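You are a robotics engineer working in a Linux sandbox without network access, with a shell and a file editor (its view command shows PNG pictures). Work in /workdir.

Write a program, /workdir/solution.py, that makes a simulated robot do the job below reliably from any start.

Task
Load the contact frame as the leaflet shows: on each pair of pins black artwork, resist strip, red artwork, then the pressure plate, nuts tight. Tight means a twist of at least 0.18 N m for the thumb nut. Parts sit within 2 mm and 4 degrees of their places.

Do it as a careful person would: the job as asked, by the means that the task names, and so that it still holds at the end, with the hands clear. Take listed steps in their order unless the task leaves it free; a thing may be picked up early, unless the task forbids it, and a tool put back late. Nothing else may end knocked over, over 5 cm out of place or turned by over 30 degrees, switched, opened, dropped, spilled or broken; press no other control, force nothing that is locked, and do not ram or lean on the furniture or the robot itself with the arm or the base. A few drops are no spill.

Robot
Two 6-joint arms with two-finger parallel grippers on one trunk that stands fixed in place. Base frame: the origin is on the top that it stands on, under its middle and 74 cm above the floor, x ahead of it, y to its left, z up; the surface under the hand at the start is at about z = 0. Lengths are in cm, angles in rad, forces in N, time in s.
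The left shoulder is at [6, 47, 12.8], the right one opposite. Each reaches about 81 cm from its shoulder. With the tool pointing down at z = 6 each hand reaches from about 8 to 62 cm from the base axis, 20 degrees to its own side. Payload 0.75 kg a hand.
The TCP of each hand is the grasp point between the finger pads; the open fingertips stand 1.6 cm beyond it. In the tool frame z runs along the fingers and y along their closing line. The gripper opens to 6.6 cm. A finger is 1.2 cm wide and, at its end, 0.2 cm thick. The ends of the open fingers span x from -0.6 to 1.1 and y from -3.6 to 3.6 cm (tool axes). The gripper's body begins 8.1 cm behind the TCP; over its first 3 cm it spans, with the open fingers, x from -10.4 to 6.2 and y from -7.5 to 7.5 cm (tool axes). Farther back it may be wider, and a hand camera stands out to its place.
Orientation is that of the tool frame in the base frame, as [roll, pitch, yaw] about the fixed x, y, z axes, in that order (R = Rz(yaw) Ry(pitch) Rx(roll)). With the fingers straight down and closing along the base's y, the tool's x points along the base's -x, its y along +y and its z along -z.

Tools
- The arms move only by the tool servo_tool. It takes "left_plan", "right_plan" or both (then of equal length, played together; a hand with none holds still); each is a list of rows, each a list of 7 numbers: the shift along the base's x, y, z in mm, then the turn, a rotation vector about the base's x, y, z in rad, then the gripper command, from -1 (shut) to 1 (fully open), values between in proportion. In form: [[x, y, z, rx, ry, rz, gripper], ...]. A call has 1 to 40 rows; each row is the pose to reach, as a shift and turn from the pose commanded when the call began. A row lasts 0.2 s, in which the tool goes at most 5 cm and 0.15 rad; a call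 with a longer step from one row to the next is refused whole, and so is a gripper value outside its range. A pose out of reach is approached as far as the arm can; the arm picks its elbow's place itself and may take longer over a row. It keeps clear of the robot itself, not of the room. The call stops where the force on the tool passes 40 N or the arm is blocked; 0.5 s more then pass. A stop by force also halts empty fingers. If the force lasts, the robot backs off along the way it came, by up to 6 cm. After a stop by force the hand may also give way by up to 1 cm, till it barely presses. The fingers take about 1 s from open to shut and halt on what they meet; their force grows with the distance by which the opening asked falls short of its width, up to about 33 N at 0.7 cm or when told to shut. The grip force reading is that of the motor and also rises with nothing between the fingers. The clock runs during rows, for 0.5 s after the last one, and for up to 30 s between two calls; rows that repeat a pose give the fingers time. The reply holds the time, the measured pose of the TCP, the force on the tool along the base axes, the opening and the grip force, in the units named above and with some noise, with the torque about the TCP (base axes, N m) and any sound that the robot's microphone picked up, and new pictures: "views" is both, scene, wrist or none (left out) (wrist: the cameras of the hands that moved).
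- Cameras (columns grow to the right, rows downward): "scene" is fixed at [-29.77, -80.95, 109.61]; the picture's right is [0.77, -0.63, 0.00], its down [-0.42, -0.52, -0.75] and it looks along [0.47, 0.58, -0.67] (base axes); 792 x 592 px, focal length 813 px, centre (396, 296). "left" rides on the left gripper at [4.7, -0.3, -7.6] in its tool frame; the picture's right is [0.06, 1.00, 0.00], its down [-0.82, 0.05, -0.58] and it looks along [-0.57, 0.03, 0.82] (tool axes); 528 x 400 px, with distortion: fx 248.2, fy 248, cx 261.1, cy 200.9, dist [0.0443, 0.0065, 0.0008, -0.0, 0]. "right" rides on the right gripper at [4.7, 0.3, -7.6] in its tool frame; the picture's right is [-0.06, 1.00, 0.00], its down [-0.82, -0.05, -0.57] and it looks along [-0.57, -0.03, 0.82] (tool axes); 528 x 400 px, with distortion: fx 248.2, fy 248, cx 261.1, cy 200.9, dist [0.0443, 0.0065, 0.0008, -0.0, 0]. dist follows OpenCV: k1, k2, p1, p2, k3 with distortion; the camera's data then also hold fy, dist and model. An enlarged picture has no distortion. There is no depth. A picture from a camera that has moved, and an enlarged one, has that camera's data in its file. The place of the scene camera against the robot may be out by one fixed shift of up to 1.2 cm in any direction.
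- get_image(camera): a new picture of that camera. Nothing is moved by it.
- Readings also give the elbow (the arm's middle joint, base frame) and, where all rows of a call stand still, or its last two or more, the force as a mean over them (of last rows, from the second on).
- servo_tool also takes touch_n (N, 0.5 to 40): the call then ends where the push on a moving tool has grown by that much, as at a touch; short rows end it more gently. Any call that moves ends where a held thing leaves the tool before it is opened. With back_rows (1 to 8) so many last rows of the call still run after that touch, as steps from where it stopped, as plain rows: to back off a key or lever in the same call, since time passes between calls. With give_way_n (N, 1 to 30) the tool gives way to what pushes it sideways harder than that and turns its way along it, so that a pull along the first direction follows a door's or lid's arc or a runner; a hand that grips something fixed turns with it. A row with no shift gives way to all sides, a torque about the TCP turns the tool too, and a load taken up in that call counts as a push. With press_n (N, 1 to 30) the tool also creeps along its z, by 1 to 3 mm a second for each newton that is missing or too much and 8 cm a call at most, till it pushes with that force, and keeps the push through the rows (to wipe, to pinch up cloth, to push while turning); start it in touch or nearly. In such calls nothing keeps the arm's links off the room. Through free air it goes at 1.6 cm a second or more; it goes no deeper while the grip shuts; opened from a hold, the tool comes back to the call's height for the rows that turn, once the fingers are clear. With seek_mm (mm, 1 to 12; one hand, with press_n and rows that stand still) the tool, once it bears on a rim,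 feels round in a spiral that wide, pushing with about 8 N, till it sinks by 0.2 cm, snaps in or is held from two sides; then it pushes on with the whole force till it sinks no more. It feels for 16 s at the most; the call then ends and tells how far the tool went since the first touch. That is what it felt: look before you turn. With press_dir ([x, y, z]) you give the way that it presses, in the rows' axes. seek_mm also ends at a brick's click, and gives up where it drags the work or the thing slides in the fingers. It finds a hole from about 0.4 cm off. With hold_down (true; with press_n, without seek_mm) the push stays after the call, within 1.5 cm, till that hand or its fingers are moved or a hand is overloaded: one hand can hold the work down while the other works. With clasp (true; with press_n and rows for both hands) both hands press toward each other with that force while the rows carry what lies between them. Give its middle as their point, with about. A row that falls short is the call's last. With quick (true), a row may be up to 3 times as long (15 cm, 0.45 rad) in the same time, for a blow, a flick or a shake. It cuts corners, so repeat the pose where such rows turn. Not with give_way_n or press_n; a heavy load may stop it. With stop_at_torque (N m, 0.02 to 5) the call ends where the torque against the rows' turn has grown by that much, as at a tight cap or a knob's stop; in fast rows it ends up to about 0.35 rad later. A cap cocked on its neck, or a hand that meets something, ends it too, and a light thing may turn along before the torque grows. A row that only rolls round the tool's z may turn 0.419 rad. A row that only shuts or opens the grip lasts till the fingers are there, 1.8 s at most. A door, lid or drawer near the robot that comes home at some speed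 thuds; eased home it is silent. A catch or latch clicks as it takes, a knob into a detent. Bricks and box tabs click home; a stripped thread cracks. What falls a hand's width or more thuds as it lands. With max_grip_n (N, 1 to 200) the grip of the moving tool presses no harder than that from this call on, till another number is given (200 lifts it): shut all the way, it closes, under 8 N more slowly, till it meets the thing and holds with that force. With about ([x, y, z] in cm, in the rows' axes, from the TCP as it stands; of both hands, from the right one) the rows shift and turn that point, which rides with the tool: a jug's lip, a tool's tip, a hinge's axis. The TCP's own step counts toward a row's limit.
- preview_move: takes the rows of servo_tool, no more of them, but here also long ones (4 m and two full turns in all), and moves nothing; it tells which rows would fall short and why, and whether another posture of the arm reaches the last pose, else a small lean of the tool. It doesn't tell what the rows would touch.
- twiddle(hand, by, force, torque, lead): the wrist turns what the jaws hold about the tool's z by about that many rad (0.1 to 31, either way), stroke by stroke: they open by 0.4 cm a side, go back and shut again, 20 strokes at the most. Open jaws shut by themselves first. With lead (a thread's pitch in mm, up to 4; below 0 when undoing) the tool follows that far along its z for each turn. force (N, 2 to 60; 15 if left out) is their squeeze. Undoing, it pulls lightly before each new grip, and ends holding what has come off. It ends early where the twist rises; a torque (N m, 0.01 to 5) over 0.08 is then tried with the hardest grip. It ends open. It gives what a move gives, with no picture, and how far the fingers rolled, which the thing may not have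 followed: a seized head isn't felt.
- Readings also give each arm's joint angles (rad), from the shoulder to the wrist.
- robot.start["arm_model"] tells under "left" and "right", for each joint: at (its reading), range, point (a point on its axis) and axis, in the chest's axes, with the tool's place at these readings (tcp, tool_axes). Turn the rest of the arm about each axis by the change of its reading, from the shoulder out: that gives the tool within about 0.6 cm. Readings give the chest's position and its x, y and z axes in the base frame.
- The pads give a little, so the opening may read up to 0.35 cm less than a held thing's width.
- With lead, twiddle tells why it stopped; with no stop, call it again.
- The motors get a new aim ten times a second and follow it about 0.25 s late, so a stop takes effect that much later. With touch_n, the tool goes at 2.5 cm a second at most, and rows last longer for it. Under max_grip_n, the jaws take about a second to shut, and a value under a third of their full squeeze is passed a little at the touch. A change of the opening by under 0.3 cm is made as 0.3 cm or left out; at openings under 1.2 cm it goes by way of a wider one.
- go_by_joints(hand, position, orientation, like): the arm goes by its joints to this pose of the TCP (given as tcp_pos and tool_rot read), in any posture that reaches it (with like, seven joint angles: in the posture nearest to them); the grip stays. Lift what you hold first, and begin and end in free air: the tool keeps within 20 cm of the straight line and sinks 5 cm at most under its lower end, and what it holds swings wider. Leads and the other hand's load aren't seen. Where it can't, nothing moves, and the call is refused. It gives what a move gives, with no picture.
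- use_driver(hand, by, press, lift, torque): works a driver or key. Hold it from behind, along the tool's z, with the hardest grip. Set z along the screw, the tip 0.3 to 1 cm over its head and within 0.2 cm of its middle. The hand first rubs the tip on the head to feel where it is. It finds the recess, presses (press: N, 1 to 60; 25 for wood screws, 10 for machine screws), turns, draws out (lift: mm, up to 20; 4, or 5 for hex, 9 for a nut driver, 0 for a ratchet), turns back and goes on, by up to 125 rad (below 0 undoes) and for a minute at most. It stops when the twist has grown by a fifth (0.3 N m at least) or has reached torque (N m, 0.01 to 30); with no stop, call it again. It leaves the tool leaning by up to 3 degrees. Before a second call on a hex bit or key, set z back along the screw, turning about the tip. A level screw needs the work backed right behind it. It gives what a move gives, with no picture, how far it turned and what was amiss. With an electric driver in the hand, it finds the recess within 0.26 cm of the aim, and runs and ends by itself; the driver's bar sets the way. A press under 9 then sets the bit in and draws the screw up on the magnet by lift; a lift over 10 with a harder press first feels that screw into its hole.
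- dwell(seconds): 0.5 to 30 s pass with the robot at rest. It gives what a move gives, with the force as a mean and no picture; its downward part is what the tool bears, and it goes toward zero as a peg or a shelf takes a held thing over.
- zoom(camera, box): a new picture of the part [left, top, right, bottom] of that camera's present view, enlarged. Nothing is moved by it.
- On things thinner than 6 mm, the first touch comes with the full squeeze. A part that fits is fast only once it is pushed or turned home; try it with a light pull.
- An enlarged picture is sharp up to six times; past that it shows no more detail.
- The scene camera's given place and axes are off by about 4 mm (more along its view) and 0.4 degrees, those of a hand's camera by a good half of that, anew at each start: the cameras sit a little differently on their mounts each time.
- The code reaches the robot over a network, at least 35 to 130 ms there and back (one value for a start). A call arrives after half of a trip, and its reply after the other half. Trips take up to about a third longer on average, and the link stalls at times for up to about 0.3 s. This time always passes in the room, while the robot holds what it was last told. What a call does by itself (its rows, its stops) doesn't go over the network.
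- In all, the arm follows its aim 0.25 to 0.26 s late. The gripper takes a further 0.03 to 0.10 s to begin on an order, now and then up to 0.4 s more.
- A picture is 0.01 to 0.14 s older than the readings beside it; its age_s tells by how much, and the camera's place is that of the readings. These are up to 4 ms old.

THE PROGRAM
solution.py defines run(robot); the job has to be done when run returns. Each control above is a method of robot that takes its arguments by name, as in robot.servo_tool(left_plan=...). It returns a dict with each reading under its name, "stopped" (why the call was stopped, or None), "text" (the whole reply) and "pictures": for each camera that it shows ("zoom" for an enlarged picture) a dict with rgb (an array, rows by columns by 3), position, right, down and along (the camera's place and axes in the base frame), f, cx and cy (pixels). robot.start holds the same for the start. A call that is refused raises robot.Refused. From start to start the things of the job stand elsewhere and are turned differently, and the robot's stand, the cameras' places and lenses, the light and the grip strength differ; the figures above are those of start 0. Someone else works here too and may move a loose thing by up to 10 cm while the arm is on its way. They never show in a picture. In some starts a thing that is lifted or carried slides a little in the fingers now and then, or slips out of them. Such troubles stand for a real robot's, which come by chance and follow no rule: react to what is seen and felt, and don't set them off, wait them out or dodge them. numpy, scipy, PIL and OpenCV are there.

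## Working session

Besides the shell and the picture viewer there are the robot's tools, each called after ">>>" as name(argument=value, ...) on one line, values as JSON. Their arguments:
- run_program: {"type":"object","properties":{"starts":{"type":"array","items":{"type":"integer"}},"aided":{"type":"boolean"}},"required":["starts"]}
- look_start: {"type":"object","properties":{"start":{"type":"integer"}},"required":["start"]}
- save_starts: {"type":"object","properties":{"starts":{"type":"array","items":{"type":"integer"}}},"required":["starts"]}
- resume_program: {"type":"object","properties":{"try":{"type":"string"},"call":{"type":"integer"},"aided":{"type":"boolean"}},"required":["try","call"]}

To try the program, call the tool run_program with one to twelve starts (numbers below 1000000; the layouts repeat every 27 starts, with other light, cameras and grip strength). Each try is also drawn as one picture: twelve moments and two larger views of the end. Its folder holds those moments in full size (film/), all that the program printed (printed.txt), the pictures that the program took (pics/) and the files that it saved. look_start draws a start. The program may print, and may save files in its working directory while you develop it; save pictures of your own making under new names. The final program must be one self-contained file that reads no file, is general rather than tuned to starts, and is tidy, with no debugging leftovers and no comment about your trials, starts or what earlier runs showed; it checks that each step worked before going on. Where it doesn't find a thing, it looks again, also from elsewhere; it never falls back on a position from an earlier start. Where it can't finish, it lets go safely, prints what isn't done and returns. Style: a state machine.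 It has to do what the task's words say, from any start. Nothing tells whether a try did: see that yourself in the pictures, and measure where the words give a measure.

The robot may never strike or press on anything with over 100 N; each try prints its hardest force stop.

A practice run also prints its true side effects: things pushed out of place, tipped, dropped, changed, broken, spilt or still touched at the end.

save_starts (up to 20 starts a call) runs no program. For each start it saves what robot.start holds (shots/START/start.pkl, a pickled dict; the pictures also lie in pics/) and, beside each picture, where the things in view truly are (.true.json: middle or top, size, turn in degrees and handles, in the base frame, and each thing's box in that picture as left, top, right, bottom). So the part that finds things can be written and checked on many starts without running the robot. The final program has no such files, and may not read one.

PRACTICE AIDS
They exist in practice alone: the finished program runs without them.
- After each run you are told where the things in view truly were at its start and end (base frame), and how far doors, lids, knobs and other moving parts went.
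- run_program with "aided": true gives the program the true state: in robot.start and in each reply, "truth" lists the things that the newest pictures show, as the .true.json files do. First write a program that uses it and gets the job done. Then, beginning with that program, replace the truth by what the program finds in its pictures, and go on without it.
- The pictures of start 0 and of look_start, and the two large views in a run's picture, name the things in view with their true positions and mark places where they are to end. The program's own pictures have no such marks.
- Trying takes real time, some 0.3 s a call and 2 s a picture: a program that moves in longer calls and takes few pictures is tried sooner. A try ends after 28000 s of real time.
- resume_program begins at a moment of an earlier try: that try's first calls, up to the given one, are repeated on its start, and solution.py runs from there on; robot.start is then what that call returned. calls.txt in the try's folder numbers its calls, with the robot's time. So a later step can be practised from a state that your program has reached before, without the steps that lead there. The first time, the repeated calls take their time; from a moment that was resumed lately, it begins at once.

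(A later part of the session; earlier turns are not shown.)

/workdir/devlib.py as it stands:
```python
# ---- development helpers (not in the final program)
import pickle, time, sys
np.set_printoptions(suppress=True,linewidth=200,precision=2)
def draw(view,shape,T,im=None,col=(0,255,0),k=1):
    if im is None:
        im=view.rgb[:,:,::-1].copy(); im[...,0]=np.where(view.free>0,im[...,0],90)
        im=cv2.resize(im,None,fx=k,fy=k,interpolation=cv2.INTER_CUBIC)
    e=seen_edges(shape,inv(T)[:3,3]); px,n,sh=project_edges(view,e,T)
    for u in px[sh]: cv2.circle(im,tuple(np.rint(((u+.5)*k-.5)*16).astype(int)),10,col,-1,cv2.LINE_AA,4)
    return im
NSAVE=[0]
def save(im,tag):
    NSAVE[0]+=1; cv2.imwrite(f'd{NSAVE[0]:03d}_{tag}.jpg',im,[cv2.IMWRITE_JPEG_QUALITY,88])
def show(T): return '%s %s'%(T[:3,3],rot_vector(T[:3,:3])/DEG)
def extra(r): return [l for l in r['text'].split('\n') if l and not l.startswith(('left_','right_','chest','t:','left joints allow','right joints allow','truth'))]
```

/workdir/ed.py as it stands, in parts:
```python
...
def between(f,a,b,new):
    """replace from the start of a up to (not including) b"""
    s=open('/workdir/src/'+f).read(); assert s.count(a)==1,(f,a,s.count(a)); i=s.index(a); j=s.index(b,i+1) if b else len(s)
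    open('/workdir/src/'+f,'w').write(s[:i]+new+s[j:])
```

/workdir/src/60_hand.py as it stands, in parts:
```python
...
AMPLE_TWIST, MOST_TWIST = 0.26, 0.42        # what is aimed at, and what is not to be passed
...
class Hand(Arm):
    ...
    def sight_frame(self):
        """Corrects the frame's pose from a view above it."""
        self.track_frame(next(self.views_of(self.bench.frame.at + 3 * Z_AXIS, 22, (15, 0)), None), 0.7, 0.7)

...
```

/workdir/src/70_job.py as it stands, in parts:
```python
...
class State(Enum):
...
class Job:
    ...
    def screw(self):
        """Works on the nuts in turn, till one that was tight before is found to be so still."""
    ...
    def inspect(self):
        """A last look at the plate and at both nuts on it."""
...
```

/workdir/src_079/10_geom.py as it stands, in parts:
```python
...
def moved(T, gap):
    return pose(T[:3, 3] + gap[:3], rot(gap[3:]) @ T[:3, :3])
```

```bash
cd /workdir && cat > /tmp/e.py <<'E'
from ed import *
between('70_job.py','    def screw(self):','    def inspect(self):','''    def screw(self):
        """Works on the nuts in turn, till both are amply tight and the one tried last has hardly moved."""
        self.main.sight_frame()
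        stroke = self.main.screw(*self.screwing[0])
        tight = all(seat.twist > AMPLE_TWIST for seat in self.bench.seats[-2:])
        self.screwing = [] if tight and stroke < 1.0 and len(self.screwing) <= 3 else self.screwing[1:]
        self.troubles = 0
        return State.NEXT_STEP

''')
E
PYTHONPATH=. python3 /tmp/e.py; ./mk.sh devlib.py trace.py; sed -n '/def screw/,/def inspect/p' src/70_job.py;  grep -v preview runs/082_start125/log.txt | grep -B6 -A10 TROUBLE | cut -c1-150; grep -v preview runs/082_start130/log.txt | grep -B22 -A22 TROUBLE | cut -c1-170
```

```text
2148 solution.py
    def screw(self):
        """Works on the nuts in turn, till both are amply tight and the one tried last has hardly moved."""
        self.main.sight_frame()
        stroke = self.main.screw(*self.screwing[0])
        tight = all(seat.twist > AMPLE_TWIST for seat in self.bench.seats[-2:])
        self.screwing = [] if tight and stroke < 1.0 and len(self.screwing) <= 3 else self.screwing[1:]
        self.troubles = 0
        return State.NEXT_STEP

    def inspect(self):
[455] FIND_PART t=494 left ('pressure plate', (0, 0, 3.1999999999999997)) 
[455] PICK t=494 left ('pressure plate', (0, 0, 3.1999999999999997)) pressure plate(45.4,15.1,0.00|-1)
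[456]    first_allowed left n4 k0 cost0.7 tips[45.4 15.1  1.3] head179 lean15
[460]    fit d097 Plate s0.38 v0.71 d19 [ 0.23 -0.07 -0.07] [ 0.47  0.59 -0.4 ]
[460]    sight RAISED the pressure plate is not seen at [45.4 15.1  0. ]
[460] RECOVER t=503 left ('pressure plate', (0, 0, 3.1999999999999997)) pressure plate(45.4,15.1,0.00|-1)
[460] TROUBLE the pressure plate is not seen at [45.4 15.1  0. ]
[461] FIND_PART t=505 left ('pressure plate', (0, 0, 3.1999999999999997)) 
[462]    first_allowed left n22 k0 cost0.5 tips[45.6 15.6 22.1] head-180 lean15
[465] PICK t=509 left ('pressure plate', (0, 0, 3.1999999999999997)) pressure plate(45.6,25.0,0.00|-2)
[466]    first_allowed left n3 k0 cost0.5 tips[45.6 25.   1.3] head178 lean15
[469]    fit d098 Plate s0.53 v0.70 d19 [ 0.39 -0.54 -0.18] [ 6.74 -1.51  0.49]
[469]    sight RAISED the pressure plate is not seen at [45.6 25.   0. ]
[469] RECOVER t=514 left ('pressure plate', (0, 0, 3.1999999999999997)) pressure plate(45.6,25.0,0.00|-2)
[469] TROUBLE the pressure plate is not seen at [45.6 25.   0. ]
[470] FIND_PART t=516 left ('pressure plate', (0, 0, 3.1999999999999997)) 
[471]    first_allowed left n30 k0 cost0.3 tips[45.3 25.4 22.1] head-120 lean15
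[474]    things pressure plate(45.8,21.6,0.00|-2)
[474] PICK t=521 left ('pressure plate', (0, 0, 3.1999999999999997)) pressure plate(45.8,21.6,0.00|-2)
[475]    first_allowed left n4 k0 cost0.5 tips[45.8 21.6  1.3] head178 lean15
[478]    fit d099 Plate s0.95 v0.70 d19 [ 0.05 -0.01  0.  ] [-0.01 -0.3  -0.03]
[481]    fit d100 Plate s0.86 v0.63 d14 [ 0.02 -0.    0.01] [ 0.11 -0.71  0.07]
[481]    settle miss 0.12 0.37
[482]    settle miss 0.14 0.06
[483]    set_fingers (0, 200.0) -> 1.57 tips[45.93 21.69  1.21]
[362]    first_allowed left n2 k0 cost1.2 tips[28.2 23.4  3. ] head0 lean20
[366]    fit d073 Strip s0.95 v0.90 d10 [ 0.01  0.   -0.  ] [-0.09  0.01  0.06]
[366]    fit d074 Frame s0.91 v0.23 d21 [ 0.01 -0.05 -0.01] [ 0.03  0.02 -0.01]
[369]    fit d075 Strip s0.98 v0.91 d10 [-0.04  0.   -0.04] [-0.01 -0.78 -0.1 ]
[369]    fit d076 Frame s0.94 v0.10 d16 [0.01 0.01 0.02] [ 0.    0.01 -0.04]
[371]    settle miss 0.02 0.07
[372]    dip 0.68 mark[[-5.73, 5.05, 4.17], [5.47, 5.06, 3.98]]
[374]    fit d077 Strip s0.91 v0.91 d10 [-0.01  0.   -0.01] [ 0.01 -0.04 -0.04]
[377]    set_fingers (6.2, None) -> 6.23 tips[28.25 23.35  2.95]
[378] CHECK t=412 left ('resist strip', (0, 5.0, 2.6999999999999997)) 
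[380]    fit d078 Strip s0.89 v1.00 d14 [-0.02  0.06 -0.11] [-0.21 -0.89 -0.  ]
[380] FIND_PART t=413 left ('red artwork', (0, -5.0, 2.9)) 
[380] PICK t=413 left ('red artwork', (0, -5.0, 2.9)) red artwork(54.9,-4.2,1.40|-75)
[381]    first_allowed left n3 k0 cost5.0 tips[53.5  0.8  0.7] head101 lean30
[385]    fit d079 Strip s0.93 v0.72 d19 [ 0.43  0.24 -0.27] [-0.79  0.35  0.74]
[388]    fit d080 Strip s0.90 v0.53 d12 [ 0.09  0.02 -0.15] [-0.4   0.47  0.03]
[388]    settle miss 0.04 0.19
[391]    settle RAISED the left hand is held off [53.3  1.5  1.9]
[391]       go [-0.1  -0.34  0.67] dq[ 5.2 -7.7 -4.9 -2.5  3.1  2.7] lead[ -5.4   3.1  20.6  13.4 -27.4 -11.5] q[0.68 0.89 0.93 0.3  0.83 2.45]
[391]       go [-0.12 -0.37  0.62] dq[ 5.3 -6.6 -5.2 -0.4  2.4 -1. ] lead[ -9.7   2.1  20.9  11.3 -26.7  -7.8] q[0.68 0.89 0.93 0.3  0.83 2.44]
[391]       go [-0.25 -0.44  0.47] dq[ 5.6 -7.   1.7  8.5 -3.5 -4.2] lead[-10.    2.4  14.    1.2 -20.9   2. ] q[0.68 0.89 0.94 0.31 0.83 2.44]
[391] RECOVER t=425 left ('red artwork', (0, -5.0, 2.9)) red artwork(55.2,-4.5,1.40|-74)
[391] TROUBLE the left hand is held off [53.3  1.5  1.9]
[393] FIND_PART t=428 left ('red artwork', (0, -5.0, 2.9)) 
[394]    first_allowed left n2 k0 cost2.7 tips[47.9  7.5 16.6] head-60 lean-25
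[398]    things red artwork(55.2,-4.5,1.40|-74)
[398] PICK t=437 left ('red artwork', (0, -5.0, 2.9)) red artwork(55.2,-4.5,1.40|-74)
[399]    first_allowed left n2 k0 cost8.7 tips[53.8  0.5  0.7] head101 lean30
[401]    first_allowed right n5 k0 cost1.6 tips[53.7 -7.3 14.9] head-120 lean28
[404]    fit d081 Strip s0.92 v0.97 d24 [ 0. -0.  0.] [-0.02 -0.   -0.  ]
[405]    first_allowed right n4 k0 cost2.5 tips[53.  -4.5  9. ] head-180 lean28
[409]    fit d082 Strip s0.90 v0.80 d18 [ 0.  0. -0.] [ 0.25 -0.    0.  ]
[410]    first_allowed right n3 k0 cost1.4 tips[54.1 -6.3  9. ] head-120 lean28
[414]    fit d083 Strip s0.92 v0.93 d18 [0.01 0.02 0.09] [-0.51  0.33 -0.02]
[415]    first_allowed right n2 k0 cost2.9 tips[53.3 -5.5  9. ] head-150 lean28
[419]    fit d084 Strip s0.93 v0.86 d18 [-0.03 -0.03  0.13] [-1.39  0.05  0.1 ]
[420]    first_allowed right n1 k0 cost3.4 tips[52.5 -6.1 14.9] head-150 lean28
[423]    fit d085 Strip s0.93 v1.00 d24 [ 0.05 -0.    0.  ] [-1.63  0.01  0.01]
[424]    first_allowed right n2 k0 cost5.5 tips[56.6 -9.5  0.7] head-69 lean30
[428]    fit d086 Strip s0.94 v0.76 d19 [-0.06  0.16  0.05] [-2.66 -0.45 -0.22]
[431]    fit d087 Strip s0.93 v0.50 d11 [ 0.06 -0.18 -0.01] [-0.09 -1.06 -0.05]
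[432]    settle miss 0.11 0.45
[440]    settle miss 0.12 0.28
[440]       go [-0.02  0.03  0.52] dq[  0.3 -13.4  10.3   1.5  -4.2  -4.9] lead[ -5.4   1.    4.6  14.  -14.2  -9.5] q[0.49 1.   0.73 0.51 1.2  1.6 ]
[440]       go [-0.08 -0.01  0.32] dq[ 0.2 -7.1  3.2 -0.4  3.6  4.9] lead[ -4.   -5.2  -1.   10.9 -14.8 -13.3] q[0.48 1.01 0.72 0.51 1.2  1.61]
```

```bash
cd /workdir && wc -l src/*.py && cat mk.sh && awk 'length>120' src/*.py | head
```

```text
   81 src/10_geom.py
  287 src/20_edges.py
  125 src/30_shapes.py
  106 src/33_kinds.py
  142 src/35_search.py
  421 src/40_arm.py
  119 src/50_bench.py
  424 src/60_hand.py
  299 src/70_job.py
 2004 total
#!/bin/bash
# usage: mk.sh [dev tail files]
cd /workdir
python3 - "$@" <<'P'
import glob,sys
parts=[open(f).read().strip('\n') for f in sorted(glob.glob('src/*.py'))+sys.argv[1:]]
open('solution.py','w').write('\n\n\n'.join(parts)+'\n')
P
python3 -c "import ast;ast.parse(open('solution.py').read())" && wc -l solution.py
```

```bash
cd /workdir && cat src/70_job.py
```

```text
# ---------------------------------------------------------------------------
# The job, as a state machine
# ---------------------------------------------------------------------------


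class State(Enum):
    START = auto()
    FIND_FRAME = auto()
    CALIBRATE = auto()
    SURVEY = auto()
    NEXT_STEP = auto()
    FIND_PART = auto()
    PICK = auto()
    DRAW_HOLDER = auto()
    SLIDE_OUT = auto()
    PASS_ON = auto()
    PLACE = auto()
    CHECK = auto()
    SCREW = auto()
    INSPECT = auto()
    RECOVER = auto()
    GIVE_UP = auto()
    LEAVE = auto()
    DONE = auto()


class Job:
    TROUBLES_PER_STEP = 10
    SLIDES_PER_STEP = 3     # how often a strip may be slid out of a tight spot
    AWKWARD = 3.5           # the cost above which a grasp is left to the other hand

    def __init__(self, robot):
        self.robot, self.bench = robot, Bench()
        self.main, self.helper = (Hand(robot, side, self.bench) for side in ("left", "right"))
        self.hand = self.main           # the hand that is at work; the other one is parked
        self.seat = None                # the seat that is being filled
        self.part = None                # the loose part that is meant for it
        self.last_seen = None           # where a part that has gone missing was
        self.frame_known = False
        self.draws_left = 2             # how often the pin holder may still be drawn out by 2 cm
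        self.slides_left = self.SLIDES_PER_STEP
        first, second = self.bench.seats[-2:]
        # A nut tightened alone would tip the plate, so the first is only run down before the second is tight.
        self.screwing = [(first, 0.07)] + [(seat, None) for seat in (second, first, second, first, second)]
        self.trouble, self.troubles = None, 0
        self.faults = []

    def run(self):
        state = State.START
        while state is not State.DONE:
            try:
                state = getattr(self, state.name.lower())()
            except Exception as trouble:    # whatever it was, the hand has to get clear of the work
                print(f"{state.name}: {trouble}")
                self.trouble, self.troubles = trouble, self.troubles + 1
                state = {State.GIVE_UP: State.LEAVE, State.LEAVE: State.DONE}.get(state, State.RECOVER)
                if state is State.RECOVER and self.troubles > self.TROUBLES_PER_STEP:
                    state = State.GIVE_UP
        self.report()

    # ----- helpers

    def use(self, hand):
        if hand is not self.hand:
            self.hand.park()
            self.hand = hand
        return hand

    def from_shoulder(self, thing):
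        return norm((thing.at - self.main.chain.shoulder)[:2])

    def from_seat(self, thing):
        return norm((thing.at - self.bench.seated(self.seat).at)[:2])

    def scene_view(self):
        view = View(self.robot.get_image(camera="scene")["pictures"]["scene"])
        return view, view.read_pose

    def take_stock(self, view, camera, doubt=0.0):
        """Notes whatever a view shows of the things that are lacking."""
        bench = self.bench
        overhead = Overhead(view, camera, bench.frame.at, 40, askew=self.troubles > 0)
        if self.troubles and not doubt:     # a trouble may have shifted the frame
            for fit in overhead.find(bench.frame)[:1]:
                found = at_rest(FRAME, camera, fit)
                if norm(pose_gap(bench.frame.T, found) * (1, 1, 0, 0, 0, 10)) > 0.5:
                    bench.frame.T = found
        for thing in [thing for kind in bench.lacking() for thing in overhead.things(kind)]:
            thing.spread += doubt
            bench.note(thing)

    def search(self, kinds, near, looks):
        """Looks over the bench, from near a place outward, till none of these kinds is lacking."""
        for k, sight in enumerate(self.use(self.main).lookouts(near, self.bench.frame.at, looks)):
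            self.take_stock(*sight)
            if k % 6 == 5:
                self.take_stock(*self.scene_view(), doubt=1.0)
            if not set(kinds) & set(self.bench.lacking()):
                break

    # ----- states

    def start(self):
        self.helper.park()
        self.main.park()
        return State.FIND_FRAME

    def find_frame(self):
        frame, middle = self.bench.frame, np.array([32.0, 0.0, 0.0])
        near = frame.at if self.main.calibrated else middle + (0, 15, 0)
        views = self.use(self.main).lookouts(near, middle, 3)
        for view, camera in views if self.main.calibrated else chain([self.scene_view()], views):
            fits = Overhead(view, camera, middle, 42).find(frame, shown=0.3 if self.hand.load else 0.5)
            if fits:
                frame.T = at_rest(FRAME, camera, fits[0])
                self.frame_known = True
                return State.NEXT_STEP if self.main.calibrated else State.CALIBRATE
        raise Trouble("the contact frame is nowhere to be seen")

    def calibrate(self):
        self.main.calibrate(self.bench.frame, 10, leans=(-25, -8, 10, 28))
        return State.SURVEY

    def survey(self):
        """Looks for everything once, beginning with the far side, where the leaflet stands in the hand's way."""
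        middle = self.bench.frame.at
        for view in self.main.views_of(middle + (20, 0, 0), 32, (15, 30), headings=[np.pi]):
            self.take_stock(view, self.main.camera)
        self.search(self.bench.lacking(), middle, 1)
        return State.NEXT_STEP

    def next_step(self):
        self.main.variety = self.helper.variety = 0.4 * max(self.troubles - 1, 0)
        if self.hand.load:
            return State.PLACE if self.hand is self.main else State.PASS_ON
        self.seat = next((seat for seat in self.bench.seats if not seat.filled), None)
        if self.seat:
            return State.FIND_PART
        return State.SCREW if self.screwing else State.INSPECT

    def find_part(self):
        kind = self.seat.kind
        if self.last_seen is not None or not self.bench.loose(kind):
            self.search([kind], self.bench.frame.at if self.last_seen is None else self.last_seen, 3)
            self.last_seen = None
            if self.seat.tried and kind in self.bench.lacking():
                return State.CHECK
        if not self.bench.loose(kind):
            raise Trouble(f"no {kind.name} is to be seen")
        self.part = min(self.bench.loose(kind), key=self.from_shoulder if kind is PIN else self.from_seat)
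        return State.PICK

    def pick(self):
        """The main hand takes the part; where that is awkward or impossible, the helper does."""
        part, hand = self.part, self.use(self.main)
        grasp = hand.first_allowed(hand.grasps(part))
        cramped = part.kind is PIN and self.from_shoulder(part) < 16 and (grasp is None or self.troubles)
        if cramped and self.draws_left and len(self.bench.loose(PIN)) > 1:
            return State.DRAW_HOLDER
        awkward = grasp is None or grasp.cost > self.AWKWARD
        by_frame = norm(part.at - self.bench.frame.at) < 17
        if part.kind in STRIPS and by_frame and self.slides_left and (awkward or self.troubles > 3):
            return State.SLIDE_OUT
        if awkward:
            other = next(iter(self.helper.grasps(part)), None)
            if other and (grasp is None or other.cost + 1 < grasp.cost):
                hand = self.use(self.helper)
                if not hand.calibrated:
                    hand.calibrate(part, 7, leans=(-8, 10, 28))
                grasp = hand.first_allowed(hand.grasps(part))
        if grasp is None:
            raise Trouble(f"the {part.kind.name} at {part.at.round(1)} cannot be reached")
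        self.use(hand).pick(part, grasp.meaning)
        self.part = None
        return State.NEXT_STEP

    def draw_holder(self):
        """Draws the holder away from the arm's own base by another pin, to make room round the one that is wanted."""
        hand, bench = self.main, self.bench
        way = 2 * unit((self.part.at - hand.chain.shoulder) * (1, 1, 0))
        self.draws_left -= 1
        for pin in sorted(bench.loose(PIN), key=lambda pin: norm(pin.at - self.part.at))[1:]:
            grasp = hand.first_allowed(hand.grasps(pin))
            if grasp:
                hand.drag(pin, grasp.meaning, way)
                break
        self.last_seen, self.part, self.troubles = self.part.at * (1, 1, 0), None, 0
        bench.things = [thing for thing in bench.things if thing.kind not in (PIN, HOLDER)]
        return State.NEXT_STEP

    def slide_out(self):
        """Slides a strip that has fallen on or against the frame till one end of it stands free."""
        part, hand = self.part, self.main
        self.bench.forget(part)
        self.slides_left -= 1

        def room_at_end(length):
            end = [(share * length, y, 0.5) for share, y in product((1.4, 1.8), (-3.5, 0, 3.5))]
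            return self.bench.gaps(apply(part.T, end)).min()

        length = max((-8, 8), key=room_at_end)
        hand.slide(part, length)
        self.last_seen, self.part, self.troubles = apply(part.T, (length, 0, 0)) * (1, 1, 0), None, 1
        return State.NEXT_STEP

    def pass_on(self):
        """The helper lays its load where the main hand can take it with ease."""
        kind = self.helper.load.kind
        for T in self.bench.free_places(kind, self.helper.tool[:3, 3]):
            choice = self.helper.best_turn(T, 0.5)
            if choice and choice.cost < self.AWKWARD and any(
                    grasp.cost < self.AWKWARD - 1 for grasp in self.main.grasps(Thing(kind, T))):
                self.helper.set_down(T @ choice.meaning)
                self.troubles += 1
                return State.NEXT_STEP
        raise Trouble(f"there is no place to pass the {kind.name} on")

    def place(self):
        self.main.insert(self.seat)
        return State.CHECK

    def check(self):
        """Looks whether the part has come to sit in its place; in doubt, also from other sides."""
        seat, hand = self.seat, self.main
        place = self.bench.seated(seat).at
        rest = seat.let_go if seat.kind is NUT else 0.0
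        seat.tried = True
        if not any(hand.sees_seated(seat, rest, view) for view in chain([hand.see()], hand.views_of_seat(seat))):
            self.last_seen = place if self.last_seen is None else self.last_seen
            raise Trouble(f"the {seat.kind.name} is not in its place")
        seat.filled, self.last_seen, self.troubles, self.slides_left = True, None, 0, self.SLIDES_PER_STEP
        return State.NEXT_STEP

    def screw(self):
        """Works on the nuts in turn, till both are amply tight and the one tried last has hardly moved."""
        self.main.sight_frame()
        stroke = self.main.screw(*self.screwing[0])
        tight = all(seat.twist > AMPLE_TWIST for seat in self.bench.seats[-2:])
        self.screwing = [] if tight and stroke < 1.0 and len(self.screwing) <= 3 else self.screwing[1:]
        self.troubles = 0
        return State.NEXT_STEP

    def inspect(self):
        """A last look at the plate and at both nuts on it."""
        hand = self.main
        hand.sight_frame()
        for seat in self.bench.seats[-3:]:
            if not any(hand.sees_seated(seat, 0.0, view) for view in hand.views_of_seat(seat)):
                self.faults.append(f"the {seat.kind.name} is not seen seated at the end")
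        return State.LEAVE

    def recover(self):
        """Gets the hand clear, and drops every belief that the trouble has put in doubt."""
        hand, trouble, at_seat = self.hand, self.trouble, False
        hand.call("dwell", seconds=1.0)
        if hand.load and not hand.holds(hand.load.kind):
            self.last_seen, hand.load = (hand.tool @ hand.load.T)[:3, 3] * (1, 1, 0), None
            at_seat = hand is self.main and norm((self.bench.seated(self.seat).at - self.last_seen)[:2]) < 2
        if not hand.load and hand.grip == -1:
            hand.set_fingers(min(hand.opening + 1.5, FULL_OPENING))
        if apply(hand.tool, FINGERTIP)[2] < TRAVEL_HEIGHT - 3:
            hand.go(hand.lifted(hand.tool, 3), touching=True)
        if self.part:
            self.last_seen = self.part.at * (1, 1, 0)
            self.bench.forget(self.part)
            self.part = None
        if isinstance(trouble, NotSeen) and trouble.thing is self.bench.frame:
            self.frame_known = False
        if not self.frame_known:
            return State.FIND_FRAME
        if not self.main.calibrated:
            return State.CALIBRATE
        return State.CHECK if at_seat else State.NEXT_STEP

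    def give_up(self):
        hand = self.hand
        if hand.load:
            for T in self.bench.free_places(hand.load.kind, hand.tool[:3, 3]):
                choice = hand.best_turn(T, 0.5)
                if choice:
                    hand.set_down(T @ choice.meaning)
                    break
        return State.LEAVE

    def leave(self):
        self.hand.park()
        return State.DONE

    def report(self):
        seats = self.bench.seats
        left = [f"a {seat.kind.name} is not in its place" for seat in seats if not seat.filled]
        left += [f"a thumb nut was felt to hold only {seat.twist:.2f} N m"
                 for seat in seats[-2:] if seat.filled and seat.twist < TIGHT_TWIST]
        left = list(dict.fromkeys(left + self.faults))
        print("Not done: " + "; ".join(left) + "." if left else "The contact frame is loaded and its nuts are tight.")


def run(robot):
    Job(robot).run()
```

```bash
cd /workdir && ./mk.sh devlib.py trace.py && cp -r src src_082 && cat trace.py | head -80
```

```text
2148 solution.py
# ---- tracing (development only)
LOG=open('log.txt','w',buffering=1); CALLS=[0]; DBG={'fits':True}
def log(*a): print('[%d]'%CALLS[0],*a,file=LOG)
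class Counting:
    def __init__(s,r): s.r=r; s.start=r.start; s.Refused=r.Refused; s.t=0
    def __getattr__(s,n):
        f=getattr(s.r,n)
        def g(**k):
            CALLS[0]+=1; r=f(**k); s.t=r.get('t',s.t)
            if 'left_wrist_torque' in r: s.tq=r['left_wrist_torque'][2]
            if 'truth' in r: s.truth=r['truth']
            if n in('servo_tool','dwell'):
                x=[l for l in extra(r) if not l.startswith(('servo_tool','dwell'))]
                if r['stopped'] or any(w in r['text'] for w in('sound','thud','click','crack','reach','short')): log('REPLY',r['stopped'],[l for l in x if not l.startswith('stopped')])
            if n=='preview_move' and 'every row is in reach' not in r['text']: log('   preview',r['text'][:DBG.get('n',260)].replace('\n',' | '))
            return r
        return g
_fit=fit_shape; INSEARCH=[0]
_best=best_fit
def best_fit(views,shape,T,freedom,reach,starts,**k):
    r=_best(views,shape,T,freedom,reach,starts,**k)
    if not INSEARCH[0]:
        im=draw(views[-1],shape,r.T); cv2.putText(im,'%d s%.2f v%.2f'%(CALLS[0],r.support,r.shown),(330,18),0,.55,(255,255,255),1,cv2.LINE_AA); save(im,type(shape).__name__)
        log('   fit d%03d'%NSAVE[0],type(shape).__name__,'s%.2f v%.2f d%.0f'%(r.support,r.shown,norm(T[:3,3])),show(inv(T)@r.T))
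    return r
def wrapm(cls,name,fmt=None,search=False):
    f=getattr(cls,name)
    def g(s,*a,**k):
        INSEARCH[0]+=search
        try: r=f(s,*a,**k)
        except Exception as e:
            if fmt: log('  ',name,'RAISED',e)
            raise
        finally: INSEARCH[0]-=search
        if fmt:
            t=fmt(s,a,r)
            if t: log('  ',name,t)
        return r
    setattr(cls,name,g)
def th(t): return '%s(%.1f,%.1f,%.2f|%.0f)'%(t.kind.name,*t.at,yaw_of(t.T)/DEG)
def hl(T): z=T[:3,2]; return 'tips%s head%.0f lean%.0f'%(apply(T,FINGERTIP).round(1),wrap(yaw_of(T)+np.pi)/DEG,np.arcsin(T[2,0])/DEG)
wrapm(Overhead,'find',None,True); wrapm(Overhead,'things',lambda s,a,r:' '.join(th(t) for t in r),True)
wrapm(Hand,'first_allowed',lambda s,a,r:a[0] and '%s n%d '%(s.side,len(a[0]))+('None' if r is None else 'k%d cost%.1f %s'%([c is r for c in a[0]].index(True),r.cost,hl(r.T))))
wrapm(Arm,'set_fingers',lambda s,a,r:'%s -> %s tips%s'%(a,r,apply(s.tool,FINGERTIP)))
wrapm(Arm,'dip',lambda s,a,r:'%.2f mark%s'%(a[0],apply(inv(s.bench.frame.T)@s.tool,apply(s.load.T,s.load.kind.marks) if s.load else FINGERTIP).round(2).tolist()))
wrapm(Arm,'settle',lambda s,a,r:'miss %.2f %.2f'%s.miss(*a[:2]))
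wrapm(Arm,'roll',lambda s,a,r:s.grip==-1 and '%.2f q6 %.2f tw %.2f open %.2f %s'%(a[0],s.q[5],s.twist,s.opening,apply(s.tool,NUT_IN_HAND)))
def tyaw(s):
    t=[t for t in getattr(s.robot,'truth',[]) if t['name']=='thumb nut' and norm((np.array(t['centre'])-s.tool[:3,3])[:2])<4]
    return t and t[0]['yaw']
wrapm(Hand,'knurl',lambda s,a,r:'%.1f truth %s'%(r/DEG,tyaw(s)),True); wrapm(Hand,'tighten',lambda s,a,r:str(r))
wrapm(Hand,'sight',lambda s,a,r:('nut at %s'%(s.camera@r.T)[:3,3]) if a[0].kind is NUT else None)
_col=colour_of
def colour_of(view,shape,T):
    r=_col(view,shape,T)
    if r is None and isinstance(shape,(Nut,Leaflet,Frame)): log('   no colour',type(shape).__name__,T[:3,3])
    return r
for st in State:
    if st is not State.DONE:
        def mk(n):
            f=getattr(Job,n)
            def g(s):
                if n!='next_step': log(n.upper(),'t=%.0f'%s.robot.t,s.hand.side,(s.seat.kind.name,s.seat.at) if s.seat else '',th(s.part) if s.part else '')
                if n=='recover':
                    log('TROUBLE',s.trouble)
                    if not isinstance(s.trouble,Trouble):
                        import traceback; tb=''.join(traceback.format_exception(type(s.trouble),s.trouble,s.trouble.__traceback__)); log('UNFORESEEN',tb); print('UNFORESEEN',tb[-100:])
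                return f(s)
            setattr(Job,n,g)
        mk(st.name.lower())
wrapm(Hand,'sees_seated',lambda s,a,r:'' if r else 'NO')
def run(robot):
    t0=time.process_time(); j=Job(Counting(robot)); j.run(); print('cpu %.0f'%(time.process_time()-t0),[round(s.twist,2) for s in j.bench.seats[-2:]])
_col2=colour_of
def colour_of(view,shape,T):
    r=_col2(view,shape,T)
    if isinstance(shape,Pin):
        c=view.sample(view.pixels(apply(T,[(0,0,3.4)]))[None])[0,0]; log('   pin colour',r is BRIGHT,c.round(),np.percentile(view.rgb[::4,::4,0],90),'d%.0f'%norm(T[:3,3]))
    return r
_settle=Arm.settle; _go=Arm.go; INSET=[]
```

```bash
cd /workdir && cat src/60_hand.py
```

```text
# ---------------------------------------------------------------------------
# What a hand can do at the bench
# ---------------------------------------------------------------------------

NUT_IN_HAND = np.array([0.05, 0.0, 1.62])   # the point of the fingers that a nut is turned about
STROKE = 2.65                               # the wrist rolls from this angle to its opposite
SEATING_TWIST, TIGHT_TWIST = 0.12, 0.18     # N m
AMPLE_TWIST, MOST_TWIST = 0.26, 0.42        # what is aimed at, and what is not to be passed
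TWIST_DOUBT = 0.05                          # what the wrist's friction may add to a reading


@dataclass
class Choice:
    """A pose that the hand could take, with its cost and what it stands for."""
    cost: float
    T: np.ndarray
    meaning: object = None


class Hand(Arm):
    def __init__(self, robot, side, bench):
        super().__init__(robot, side)
        self.bench = bench
        self.load = None    # the thing that it holds, with its pose in tool axes
        self.variety = 0.0  # how far it strays from the cheapest pose, so as not to repeat what has failed
        self.random = np.random.default_rng(0)

    @property
    def calibrated(self):
        return len(self.calibration.sightings) >= 5

    def park(self):
        self.travel(fingertips_at(np.r_[self.chain.shoulder[:2] + (26, 0), 22], 0.0))

    # ----- choosing poses

    def rated(self, choices, opening, part=None):
        """The choices that the arm can reach and leave again, the cheapest first."""
        rated = []
        for choice in choices:
            postures = [self.posture(T) for T in (choice.T, shift(z=3) @ choice.T)]
            if all(q is not None for q in postures) and self.posture(self.raised(choice.T)) is not None:
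                cost = choice.cost + self.variety * self.random.random() + max(map(self.chain.strain, postures))
                cost += self.bench.crowding(choice.T, opening, part) if cost < np.inf else 0.0
                cost += 3 * sum(norm(pose_gap(choice.T, T) / (3, 3, 3, 0.3, 0.3, 0.6)) < 1 for T in self.shunned)
                rated += [Choice(cost, choice.T, choice.meaning)] if cost < np.inf else []
        return sorted(rated, key=lambda choice: choice.cost)

    def first_allowed(self, choices):
        return next((choice for choice in choices[:50] if self.may_travel(choice.T)), None)

    def grasps(self, part):
        """Ways to take a part; each stands for the tool's pose in the part's axes."""
        kind, choices = part.kind, []
        for (rank, (back, lean)), tilt, angle in product(enumerate(kind.holds), kind.tilts, kind.turns):
            over = turn(Z_AXIS, angle) @ shift(-back)
            drop = kind.width / 2 * np.sin(abs(tilt) * DEG)
            room = (part.T @ over)[2, 3]
            if not tilt or room > 1:
                hold = (over @ shift(z=max(kind.tips - drop, -room)) @ turn(X_AXIS, tilt * DEG)
                        @ fingertips_at(np.zeros(3), 0.0, lean * DEG))
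                choices.append(Choice(0.6 * rank + abs(tilt) / 8, part.T @ hold, hold))
        return self.rated(choices, kind.opening, part)

    def viewpoints(self, point, distances, leans, headings=ANY_WAY[::2]):
        """Poses from which the camera has a point in view, at these distances and leans (degrees)."""
        return self.rated([Choice(abs(lean - 15) / 15, self.view_pose(point, distance, heading, lean * DEG))
                           for distance, lean, heading in product(distances, leans, headings)], FULL_OPENING)

    # ----- seeing

    def see(self):
        return self.mask_load(self.look())

    def mask_load(self, view):
        view.blockers = [solid.placed(inv(self.calibration.mount)) for solid in self.load.solids] if self.load else []
        return view

    def fit(self, view, thing, T, freedom, reach):
        """Fits a thing expected at T in the camera, with an enlarged picture if it is small."""
        views = [view]
        if thing.kind.round:
            views.append(self.zoom(view, apply(T, thing.shape.edges(inv(T)[:3, 3]).at)))
        starts = [shift(1.5 * reach * x, 1.5 * reach * y) for x, y in product((-1, 0, 1), repeat=2) if x or y]
        return best_fit(views, thing.shape, T, freedom, reach, starts if freedom[0] >= reach else [])

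    def sight(self, thing, freedom, reach, view=None, support=0.55):
        """Checks that a thing is about where it is believed to be, and returns the fit."""
        kind, view = thing.kind, view or self.see()
        fit = self.fit(view, thing, inv(self.camera) @ thing.T, freedom, reach)
        plain = fit.support > 0.8 or kind.round or kind is FRAME
        if not (fit.confirms(0.02 if kind is FRAME else 0.15, support)
                and (plain or colour_of(view, thing.shape, fit.T) is kind.colour)):
            raise NotSeen(thing)
        return fit

    def track(self, part, closeness=1.0):
        """Corrects the pose of a loose part; closeness scales how far off it may be."""
        fit = self.sight(part, closeness * np.array(part.kind.play), 0.15 + 0.55 * closeness, support=0.6)
        part.T = at_rest(part.kind, self.camera, fit)

    def views_of(self, point, distance, leans, count=1, headings=ANY_WAY[::2]):
        """Goes to so many views of a point, each from another side, and yields them."""
        choices = self.viewpoints(point, (distance,), leans, headings)
        for _ in range(count):
            choice = self.first_allowed(choices)
            if choice is None:
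                return
            choices = [other for other in choices if abs(wrap(yaw_of(other.T) - yaw_of(choice.T))) > 1.3]
            self.grip = self.grip if self.load else 1.0
            self.travel(choice.T)
            yield self.see()

    def lookouts(self, near, area, looks):
        """Goes to high views, first so many of a place and then of the area round it, and yields them."""
        grid = [area + (x, y, 0) for x, y in product((-17, 0, 17), (-24, 0, 24))]
        grid = sorted((point for point in grid if norm(point - near) > 5), key=lambda point: norm(point - near))
        for point, count in [(near, looks)] + [(point, 1) for point in grid] + [(point, 3) for point in grid]:
            for view in self.views_of(point, 32, (15, 30, -5, -25), count):
                yield view, self.camera

    def track_frame(self, view, play, reach):
        """Corrects the pose of the frame, which lies flat but may have slid by about play."""
        frame = self.bench.frame
        frame.T = flat_pose(*frame.at[:2], 0.0, yaw_of(frame.T))
        frame.T = self.camera @ self.sight(frame, (play, play, 0.04, 0.0015, 0.0015, play / 12), reach, view).T

    def sight_frame(self):
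        """Corrects the frame's pose from a view above it."""
        self.track_frame(next(self.views_of(self.bench.frame.at + 3 * Z_AXIS, 22, (15, 0)), None), 0.7, 0.7)

    def views_of_seat(self, seat):
        """Views of a seat from several sides; a small part's height shows only at a slant."""
        distance, leans = (17, (-5, -15)) if seat.kind.round else (22 if seat.kind is PLATE else 17, (15, 0))
        return self.views_of(self.bench.seated(seat).at + Z_AXIS, distance, leans, 3)

    def sees_seated(self, seat, rest, view):
        """Whether a view shows the seat's part in its place, or no more than rest above it."""
        part, kind = self.bench.seated(seat), seat.kind
        freedom = (0.05, 0.05, 0.3, 0.02, 0.02, 0.001) if kind.round else (0.3, 0.3, 0.3, 0.02, 0.03, 0.05)
        try:
            fit = self.sight(Thing(kind, shift(z=rest) @ part.T, part.shape), freedom, 0.4, view, kind.support - 0.17)
        except NotSeen:
            return False
        if kind is RESIST and is_partly_dark(view, part.shape, fit.T):   # these are the black artwork's edges
            return False
        found = self.camera @ fit.T
        gaps = apply(found, kind.marks) - apply(part.T, kind.marks)
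        return bool(np.abs(gaps[:, :2]).max() < 0.25 and tilt_of(found) < 6 * DEG
                    and -0.4 < gaps[:, 2].max() < rest + 0.35)

    def calibrate(self, thing, count, leans):
        """Learns the arm's true kinematics from views of a thing, each chosen to teach the most."""
        model, aim = self.calibration, thing.at + 2 * Z_AXIS
        choices = self.viewpoints(aim, (16, 22, 30), leans)
        for _ in range(count + 4):
            if len(model.sightings) >= count:
                break
            for choice in choices:
                expected = inv(choice.T @ model.mount) @ thing.T
                choice.meaning = (-model.gain(self.posture(choice.T), expected) if model.sightings
                                  else choice.cost - norm(expected[:3, 3]))
            choice = self.first_allowed(sorted(choices, key=lambda choice: choice.meaning))
            if choice is None:
                break
            self.travel(choice.T)
            self.learn_from(thing)
            choices = [other for other in choices if other is not choice and self.posture(other.T) is not None]
        if not self.calibrated:
            raise NotSeen(thing)

    def learn_from(self, thing):
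        view, T = self.see(), inv(self.camera) @ thing.T
        doubt = self.calibration.doubt(self.q, T)[:3].max()
        if doubt > 0.15:
            fits = Overhead(view, self.camera, thing.at, thing.kind.size + 2 + 3 * doubt).find(thing, shown=0.3)
            T = min((fit.T for fit in fits), key=lambda found: norm((found - T)[:3, 3]), default=T)
        fit = self.fit(view, thing, T, (2, 2, 2, 0.15, 0.15, 1), 0.5)
        if fit.confirms(0.3):
            self.calibration.learn(self.q, fit, thing.T)

    # ----- taking and putting

    def holds(self, kind):
        return -0.45 < self.opening - kind.width < 0.45

    def take_hold(self, part, hold):
        """Shuts the fingers on a part, with the tool at pose hold in the part's axes. Returns its pose in tool axes."""
        kind = part.kind
        over = kind.height - kind.tips + 0.8
        self.grip = 2 * kind.opening / FULL_OPENING - 1
        self.travel(self.raised(shift(z=over) @ part.T @ hold))
        self.track(part)
        self.go(shift(z=over) @ part.T @ hold)
        self.track(part, 0.25)
        grasp = part.T @ hold
        grazes = apply(grasp, hand_outline(kind.opening)[0])[:, 2].min() < 0.2
        try:
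            self.settle(shift(z=over - 0.4) @ grasp, sideways=0.15, vertical=0.5)
            self.settle(grasp, sideways=0.15, vertical=0.2, touching=grazes)
        except Stopped:
            self.shunned.append(grasp)
            raise
        in_hand = inv(self.tool) @ part.T
        in_hand[1, 3] = 0.0
        self.set_fingers(0, kind.force)
        if not self.holds(kind):
            raise Trouble(f"the fingers closed to {self.opening} cm on the {kind.name}")
        self.bench.forget(part)
        return in_hand

    def pick(self, part, hold):
        """Takes a part and lifts it clear."""
        self.load = Thing(part.kind, self.take_hold(part, hold), HeldPin() if part.kind is PIN else None)
        if part.at[2] == Berth.top:
            self.bench.note(Thing(BERTH, shift(z=-Berth.top) @ part.T))
        for height in (0.6, 1.6, 3.0):
            self.go(shift(z=height) @ self.bench.drawn_clear(part) @ hold, touching=height < 2)
        self.measure(0.4)

    def drag(self, part, hold, way):
        """Takes hold of a part, slides it this way with whatever it stands in, and lets go."""
        self.take_hold(part, hold)
        self.go(pose(way) @ self.tool, touching=True)
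        self.set_fingers(part.kind.opening)
        self.go(self.lifted(self.tool, 3))

    def slide(self, part, length):
        """Presses the shut fingers onto a strip near its leading end, and slides it along its length."""
        way, choices = length * part.T[:3, 0] * (1, 1, 0), []
        for aside, heading, lean in product((0, -1.2, 1.2), ANY_WAY[::2], (0, 20)):
            x, y, z = apply(part.T, (np.sign(length) * 3.5, aside, part.kind.height))
            T = fingertips_at((x, y, max(z, Frame.base)), heading, lean * DEG)
            gap = min(self.bench.gap_to_posts(pose(share * way) @ T, 0.0, part) for share in np.linspace(0, 1, 9))
            if gap > 0.3 and self.posture(pose(way - Z_AXIS) @ T) is not None:
                choices.append(Choice(abs(aside) / 2 + 1 / gap, shift(z=1.2) @ T))
        choice = self.first_allowed(self.rated(choices, 0.0, part))
        if choice is None:
            raise Trouble(f"the {part.kind.name} at {part.at.round(1)} cannot be reached")
        self.set_fingers(0, part.kind.force)
        self.travel(choice.T)
        for depth in np.arange(1, 10) * 0.5:
            pressed = shift(z=-depth) @ choice.T
            self.go(pressed, touching=True)
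            if self.tool[2, 3] > pressed[2, 3] + 0.4:
                break
        self.go(pose(way) @ pressed, touching=True)
        self.go(self.lifted(self.tool, 3), touching=True)

    def measure(self, reach=0.3):
        """Finds how the load sits between the fingers, and returns the picture."""
        load, view = self.load, self.look()
        if not self.holds(load.kind):
            raise Trouble(f"the {load.kind.name} has left the fingers")
        T = inv(self.calibration.mount) @ load.T
        views = [copy.copy(view)]
        freedom = (0.2, 0.1, 0.1, 0.03, 0.06, 0.03)
        if load.kind.round:
            views.append(self.zoom(view, apply(T, load.shape.edges(inv(T)[:3, 3]).at)))
            freedom = (0.1, 0.1, 0.04, 0.04, 0.04, 0.001)
            for each in views:
                each.free = np.ones_like(each.free)
        pads = inv(load.T) @ shift(z=1.2)
        slips = [pads @ shift(x, 0, z) @ turn(Y_AXIS, angle * DEG) @ inv(pads)
                 for x, z, angle in product((-0.5, 0, 0.5), (0, 0.5), (-12, -5, 0, 5, 12))]
        fit = best_fit(views, load.shape, T, freedom, reach, slips, sure=0.58 if load.kind is PIN else 0.8)
        if fit.support < 0.45:
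            raise Trouble(f"the {load.kind.name} is not seen between the fingers")
        load.T = self.calibration.mount @ fit.T
        return self.mask_load(view)

    def best_turn(self, T, height):
        """The cheapest of the equivalent turns with which the load can be brought to a height over T."""
        kind = self.load.kind
        turns = [turn(Z_AXIS, angle) for angle in kind.turns]
        choices = [Choice(0.0, T @ shift(z=height) @ each @ inv(self.load.T), each) for each in turns]
        return self.first_allowed(self.rated(choices, kind.width + 1.2))

    def release(self):
        self.set_fingers(self.load.kind.width + 1.2)
        self.load = None
        self.go(self.lifted(self.tool, 3))

    def set_down(self, T):
        """Lays the load on the bench at pose T."""
        def goal(height):
            return shift(z=height) @ T @ inv(self.load.T)
        kind, low = self.load.kind, max(0.08, 0.08 - apply(inv(self.load.T), FINGERTIP)[2])
        self.travel(goal(low + 2))
        self.measure()
        self.settle(goal(low + 0.8), sideways=0.2, vertical=0.2)
        self.dip(1.0, FINGERTIP)
        self.release()
        self.bench.note(Thing(kind, T))

    def insert(self, seat):
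        """Brings the load onto its hole, pins or studs, and lets go only once it has gone in."""
        frame, load, kind = self.bench.frame, self.load, seat.kind
        choice = self.best_turn(frame.T @ shift(*seat.at), seat.let_go)
        if choice is None:
            raise Trouble(f"the {kind.name} cannot be brought to its place as it is held")

        def goal(height):
            return frame.T @ shift(*seat.at) @ shift(z=height) @ choice.meaning @ inv(load.T)

        def height_over_entry():
            marks = apply(load.T, kind.marks)
            return (apply(self.tool, marks) - apply(goal(seat.entry), marks))[:, 2]

        self.travel(goal(seat.entry + 6))
        self.track_frame(self.measure(), 0.3, 0.5)
        bearing = self.random.uniform(0, 2 * np.pi)
        for attempt in range(6):
            self.go(goal(seat.entry + 0.7), touching=attempt > 0)
            self.track_frame(self.measure(), 0.05, 0.25)
            marks = apply(load.T, kind.marks)
            middle = marks.mean(0)
            slope = self.dip_slope(middle)
            aside = rot(Z_AXIS * (bearing + 2.4 * attempt)) @ X_AXIS * 0.04 * max(attempt - 1, 0)
            lead = pose(0.22 * slope / slope[2] * (1, 1, 0) + aside)
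            self.settle(lead @ goal(seat.entry + 0.2), marks, 0.07, 0.1)
            self.dip(height_over_entry().mean() + (0.8 if kind.round else 0.55), middle)
            if height_over_entry().max() > -0.35:
                self.dip(height_over_entry().mean() + 0.8, middle, wiggle=0.05)
            if not kind.round:
                self.measure()
            if height_over_entry().max() < -0.25 and self.miss(goal(0.0), apply(load.T, kind.marks))[0] < 0.6:
                break
        else:
            raise Trouble(f"the {kind.name} does not go into its place")
        height = seat.entry + height_over_entry().mean()
        while height > seat.let_go + 0.01:
            height = max(height - 0.6, seat.let_go)
            self.go(goal(height), touching=True)
        self.release()

    # ----- screwing

    def over_nut(self, nut, height=0.0, roll=None):
        """The upright tool pose that grips a nut, at the wrist's present roll or at this one."""
        def upright(heading):
            R = hand_axes(heading)
            return pose(nut.at + (0, 0, NUT.tips + height) - R @ NUT_IN_HAND, R)
        if roll is None:
            return upright(yaw_of(self.tool) + np.pi)
        q = self.posture(upright(0.0))
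        if q is None:
            raise Trouble(f"the thumb nut at {nut.at.round(1)} cannot be reached from above")
        return upright((roll - q[5]) * self.chain.forward(q)[1][5, 2])

    def knurl(self, view, nut):
        """How the ribs of the gripped nut are turned against the hand, up to a whole number of ribs."""
        angles = np.arange(8 * Nut.ribs) * np.pi / 4 / Nut.ribs
        rim = np.c_[1.26 * np.cos(angles), 1.26 * np.sin(angles), np.full(len(angles), Nut.top)]
        close = self.zoom(view, apply(nut.T, rim))
        close.free[:] = 1
        nut.T = fit_shape([close], nut.shape, nut.T, (0.1, 0.1, 0.1, 0.005, 0.005, 0.001), 0.25).T
        green = close.sample(close.pixels(apply(nut.T, rim))[None])[0, :, 1]
        return np.angle(green @ np.exp(1j * Nut.ribs * angles)) / Nut.ribs

    def tighten(self, nut):
        """Turns the gripped nut on in short steps for as long as it resists.

        Returns the greatest twist felt once the nut is very tight, the fingers slide round on it, or the hand
        begins to drag the frame; None where the nut turns freely or the stroke is used up.
        """
        view, held, rib = self.see(), Thing(NUT, inv(self.camera) @ nut.T), 2 * np.pi / Nut.ribs
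        phase, slid, width, lowest = self.knurl(view, held), 0.0, self.opening, self.tool[2, 3] - 0.12
        twists_felt, places = [], []
        while self.q[5] > 0.2 - STROKE:
            self.roll(self.q[5] - 0.4 * rib, press=self.tool[2, 3] > lowest)
            before, phase = phase, self.knurl(view, held)
            slid += wrap(phase - before - 0.2 * rib, rib) + 0.2 * rib
            nut.T = self.camera @ held.T
            twists_felt.append(self.twist)
            places.append(apply(self.tool, NUT_IN_HAND)[:2])
            strayed = norm(places[-1] - places[-8:][0])
            if slid > 1.1 * rib or strayed > 0.16 or self.opening < width - 0.1 or self.twist > MOST_TWIST:
                return max(twists_felt)
            if len(twists_felt) >= 3 and max(twists_felt[-3:]) < SEATING_TWIST and slid < 0.5 * rib:
                break
        return None

    def screw(self, seat, gap_left=None):
        """Turns a nut down, stroke by stroke, till about this gap is left under it, or till it is tight.

        Returns the angle of the longest stroke.
        """
        nut = self.bench.seated(seat)
        nut.T = shift(z=seat.let_go / 2) @ nut.T
        self.grip = 2 * NUT.opening / FULL_OPENING - 1
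        self.travel(self.over_nut(nut, 3.0, STROKE))
        nut.T = self.camera @ self.sight(nut, (0.5, 0.5, 0.4, 0.005, 0.005, 0.001), 0.6).T
        self.go(self.over_nut(nut))
        twists_felt, longest = [], 0.0
        for _ in range(24):
            begin = STROKE - 0.175 * len(twists_felt)   # how well the pads bite depends on where they meet the ribs
            self.roll(begin)
            nut.T = self.camera @ self.sight(nut, (0.3, 0.3, 0.15, 0.005, 0.005, 0.001), 0.5).T
            gap = nut.at[2] - seat.at[2]
            to_go = np.inf if gap_left is None else 2 * np.pi * (gap - gap_left) / Nut.pitch
            if to_go < 2:
                break
            self.settle(self.over_nut(nut), (NUT_IN_HAND,), 0.07, 0.15)
            self.set_fingers(0, 200)
            if not self.holds(NUT):
                raise Trouble("the fingers missed the nut")
            twist = self.tighten(nut) if gap_left is None and gap < 0.2 else None
            if twist is None:
                self.roll(max(self.q[5] - to_go, -STROKE), press=True, stop_at_torque=SEATING_TWIST)
                if not self.holds(NUT):
                    raise Trouble("the fingers slid off the nut")
                nut.T[:2, 3] = apply(self.tool, NUT_IN_HAND)[:2]
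            else:
                twists_felt.append(twist - TWIST_DOUBT)
                seat.twist = max(twists_felt)
            longest = max(longest, begin - self.q[5])
            self.set_fingers(NUT.opening)
            if twists_felt and (seat.twist > AMPLE_TWIST or len(twists_felt) >= (3 if seat.twist > TIGHT_TWIST else 6)):
                break
        else:
            raise Trouble("the nut does not come tight")
        self.go(shift(z=3) @ self.tool)
        return longest
```

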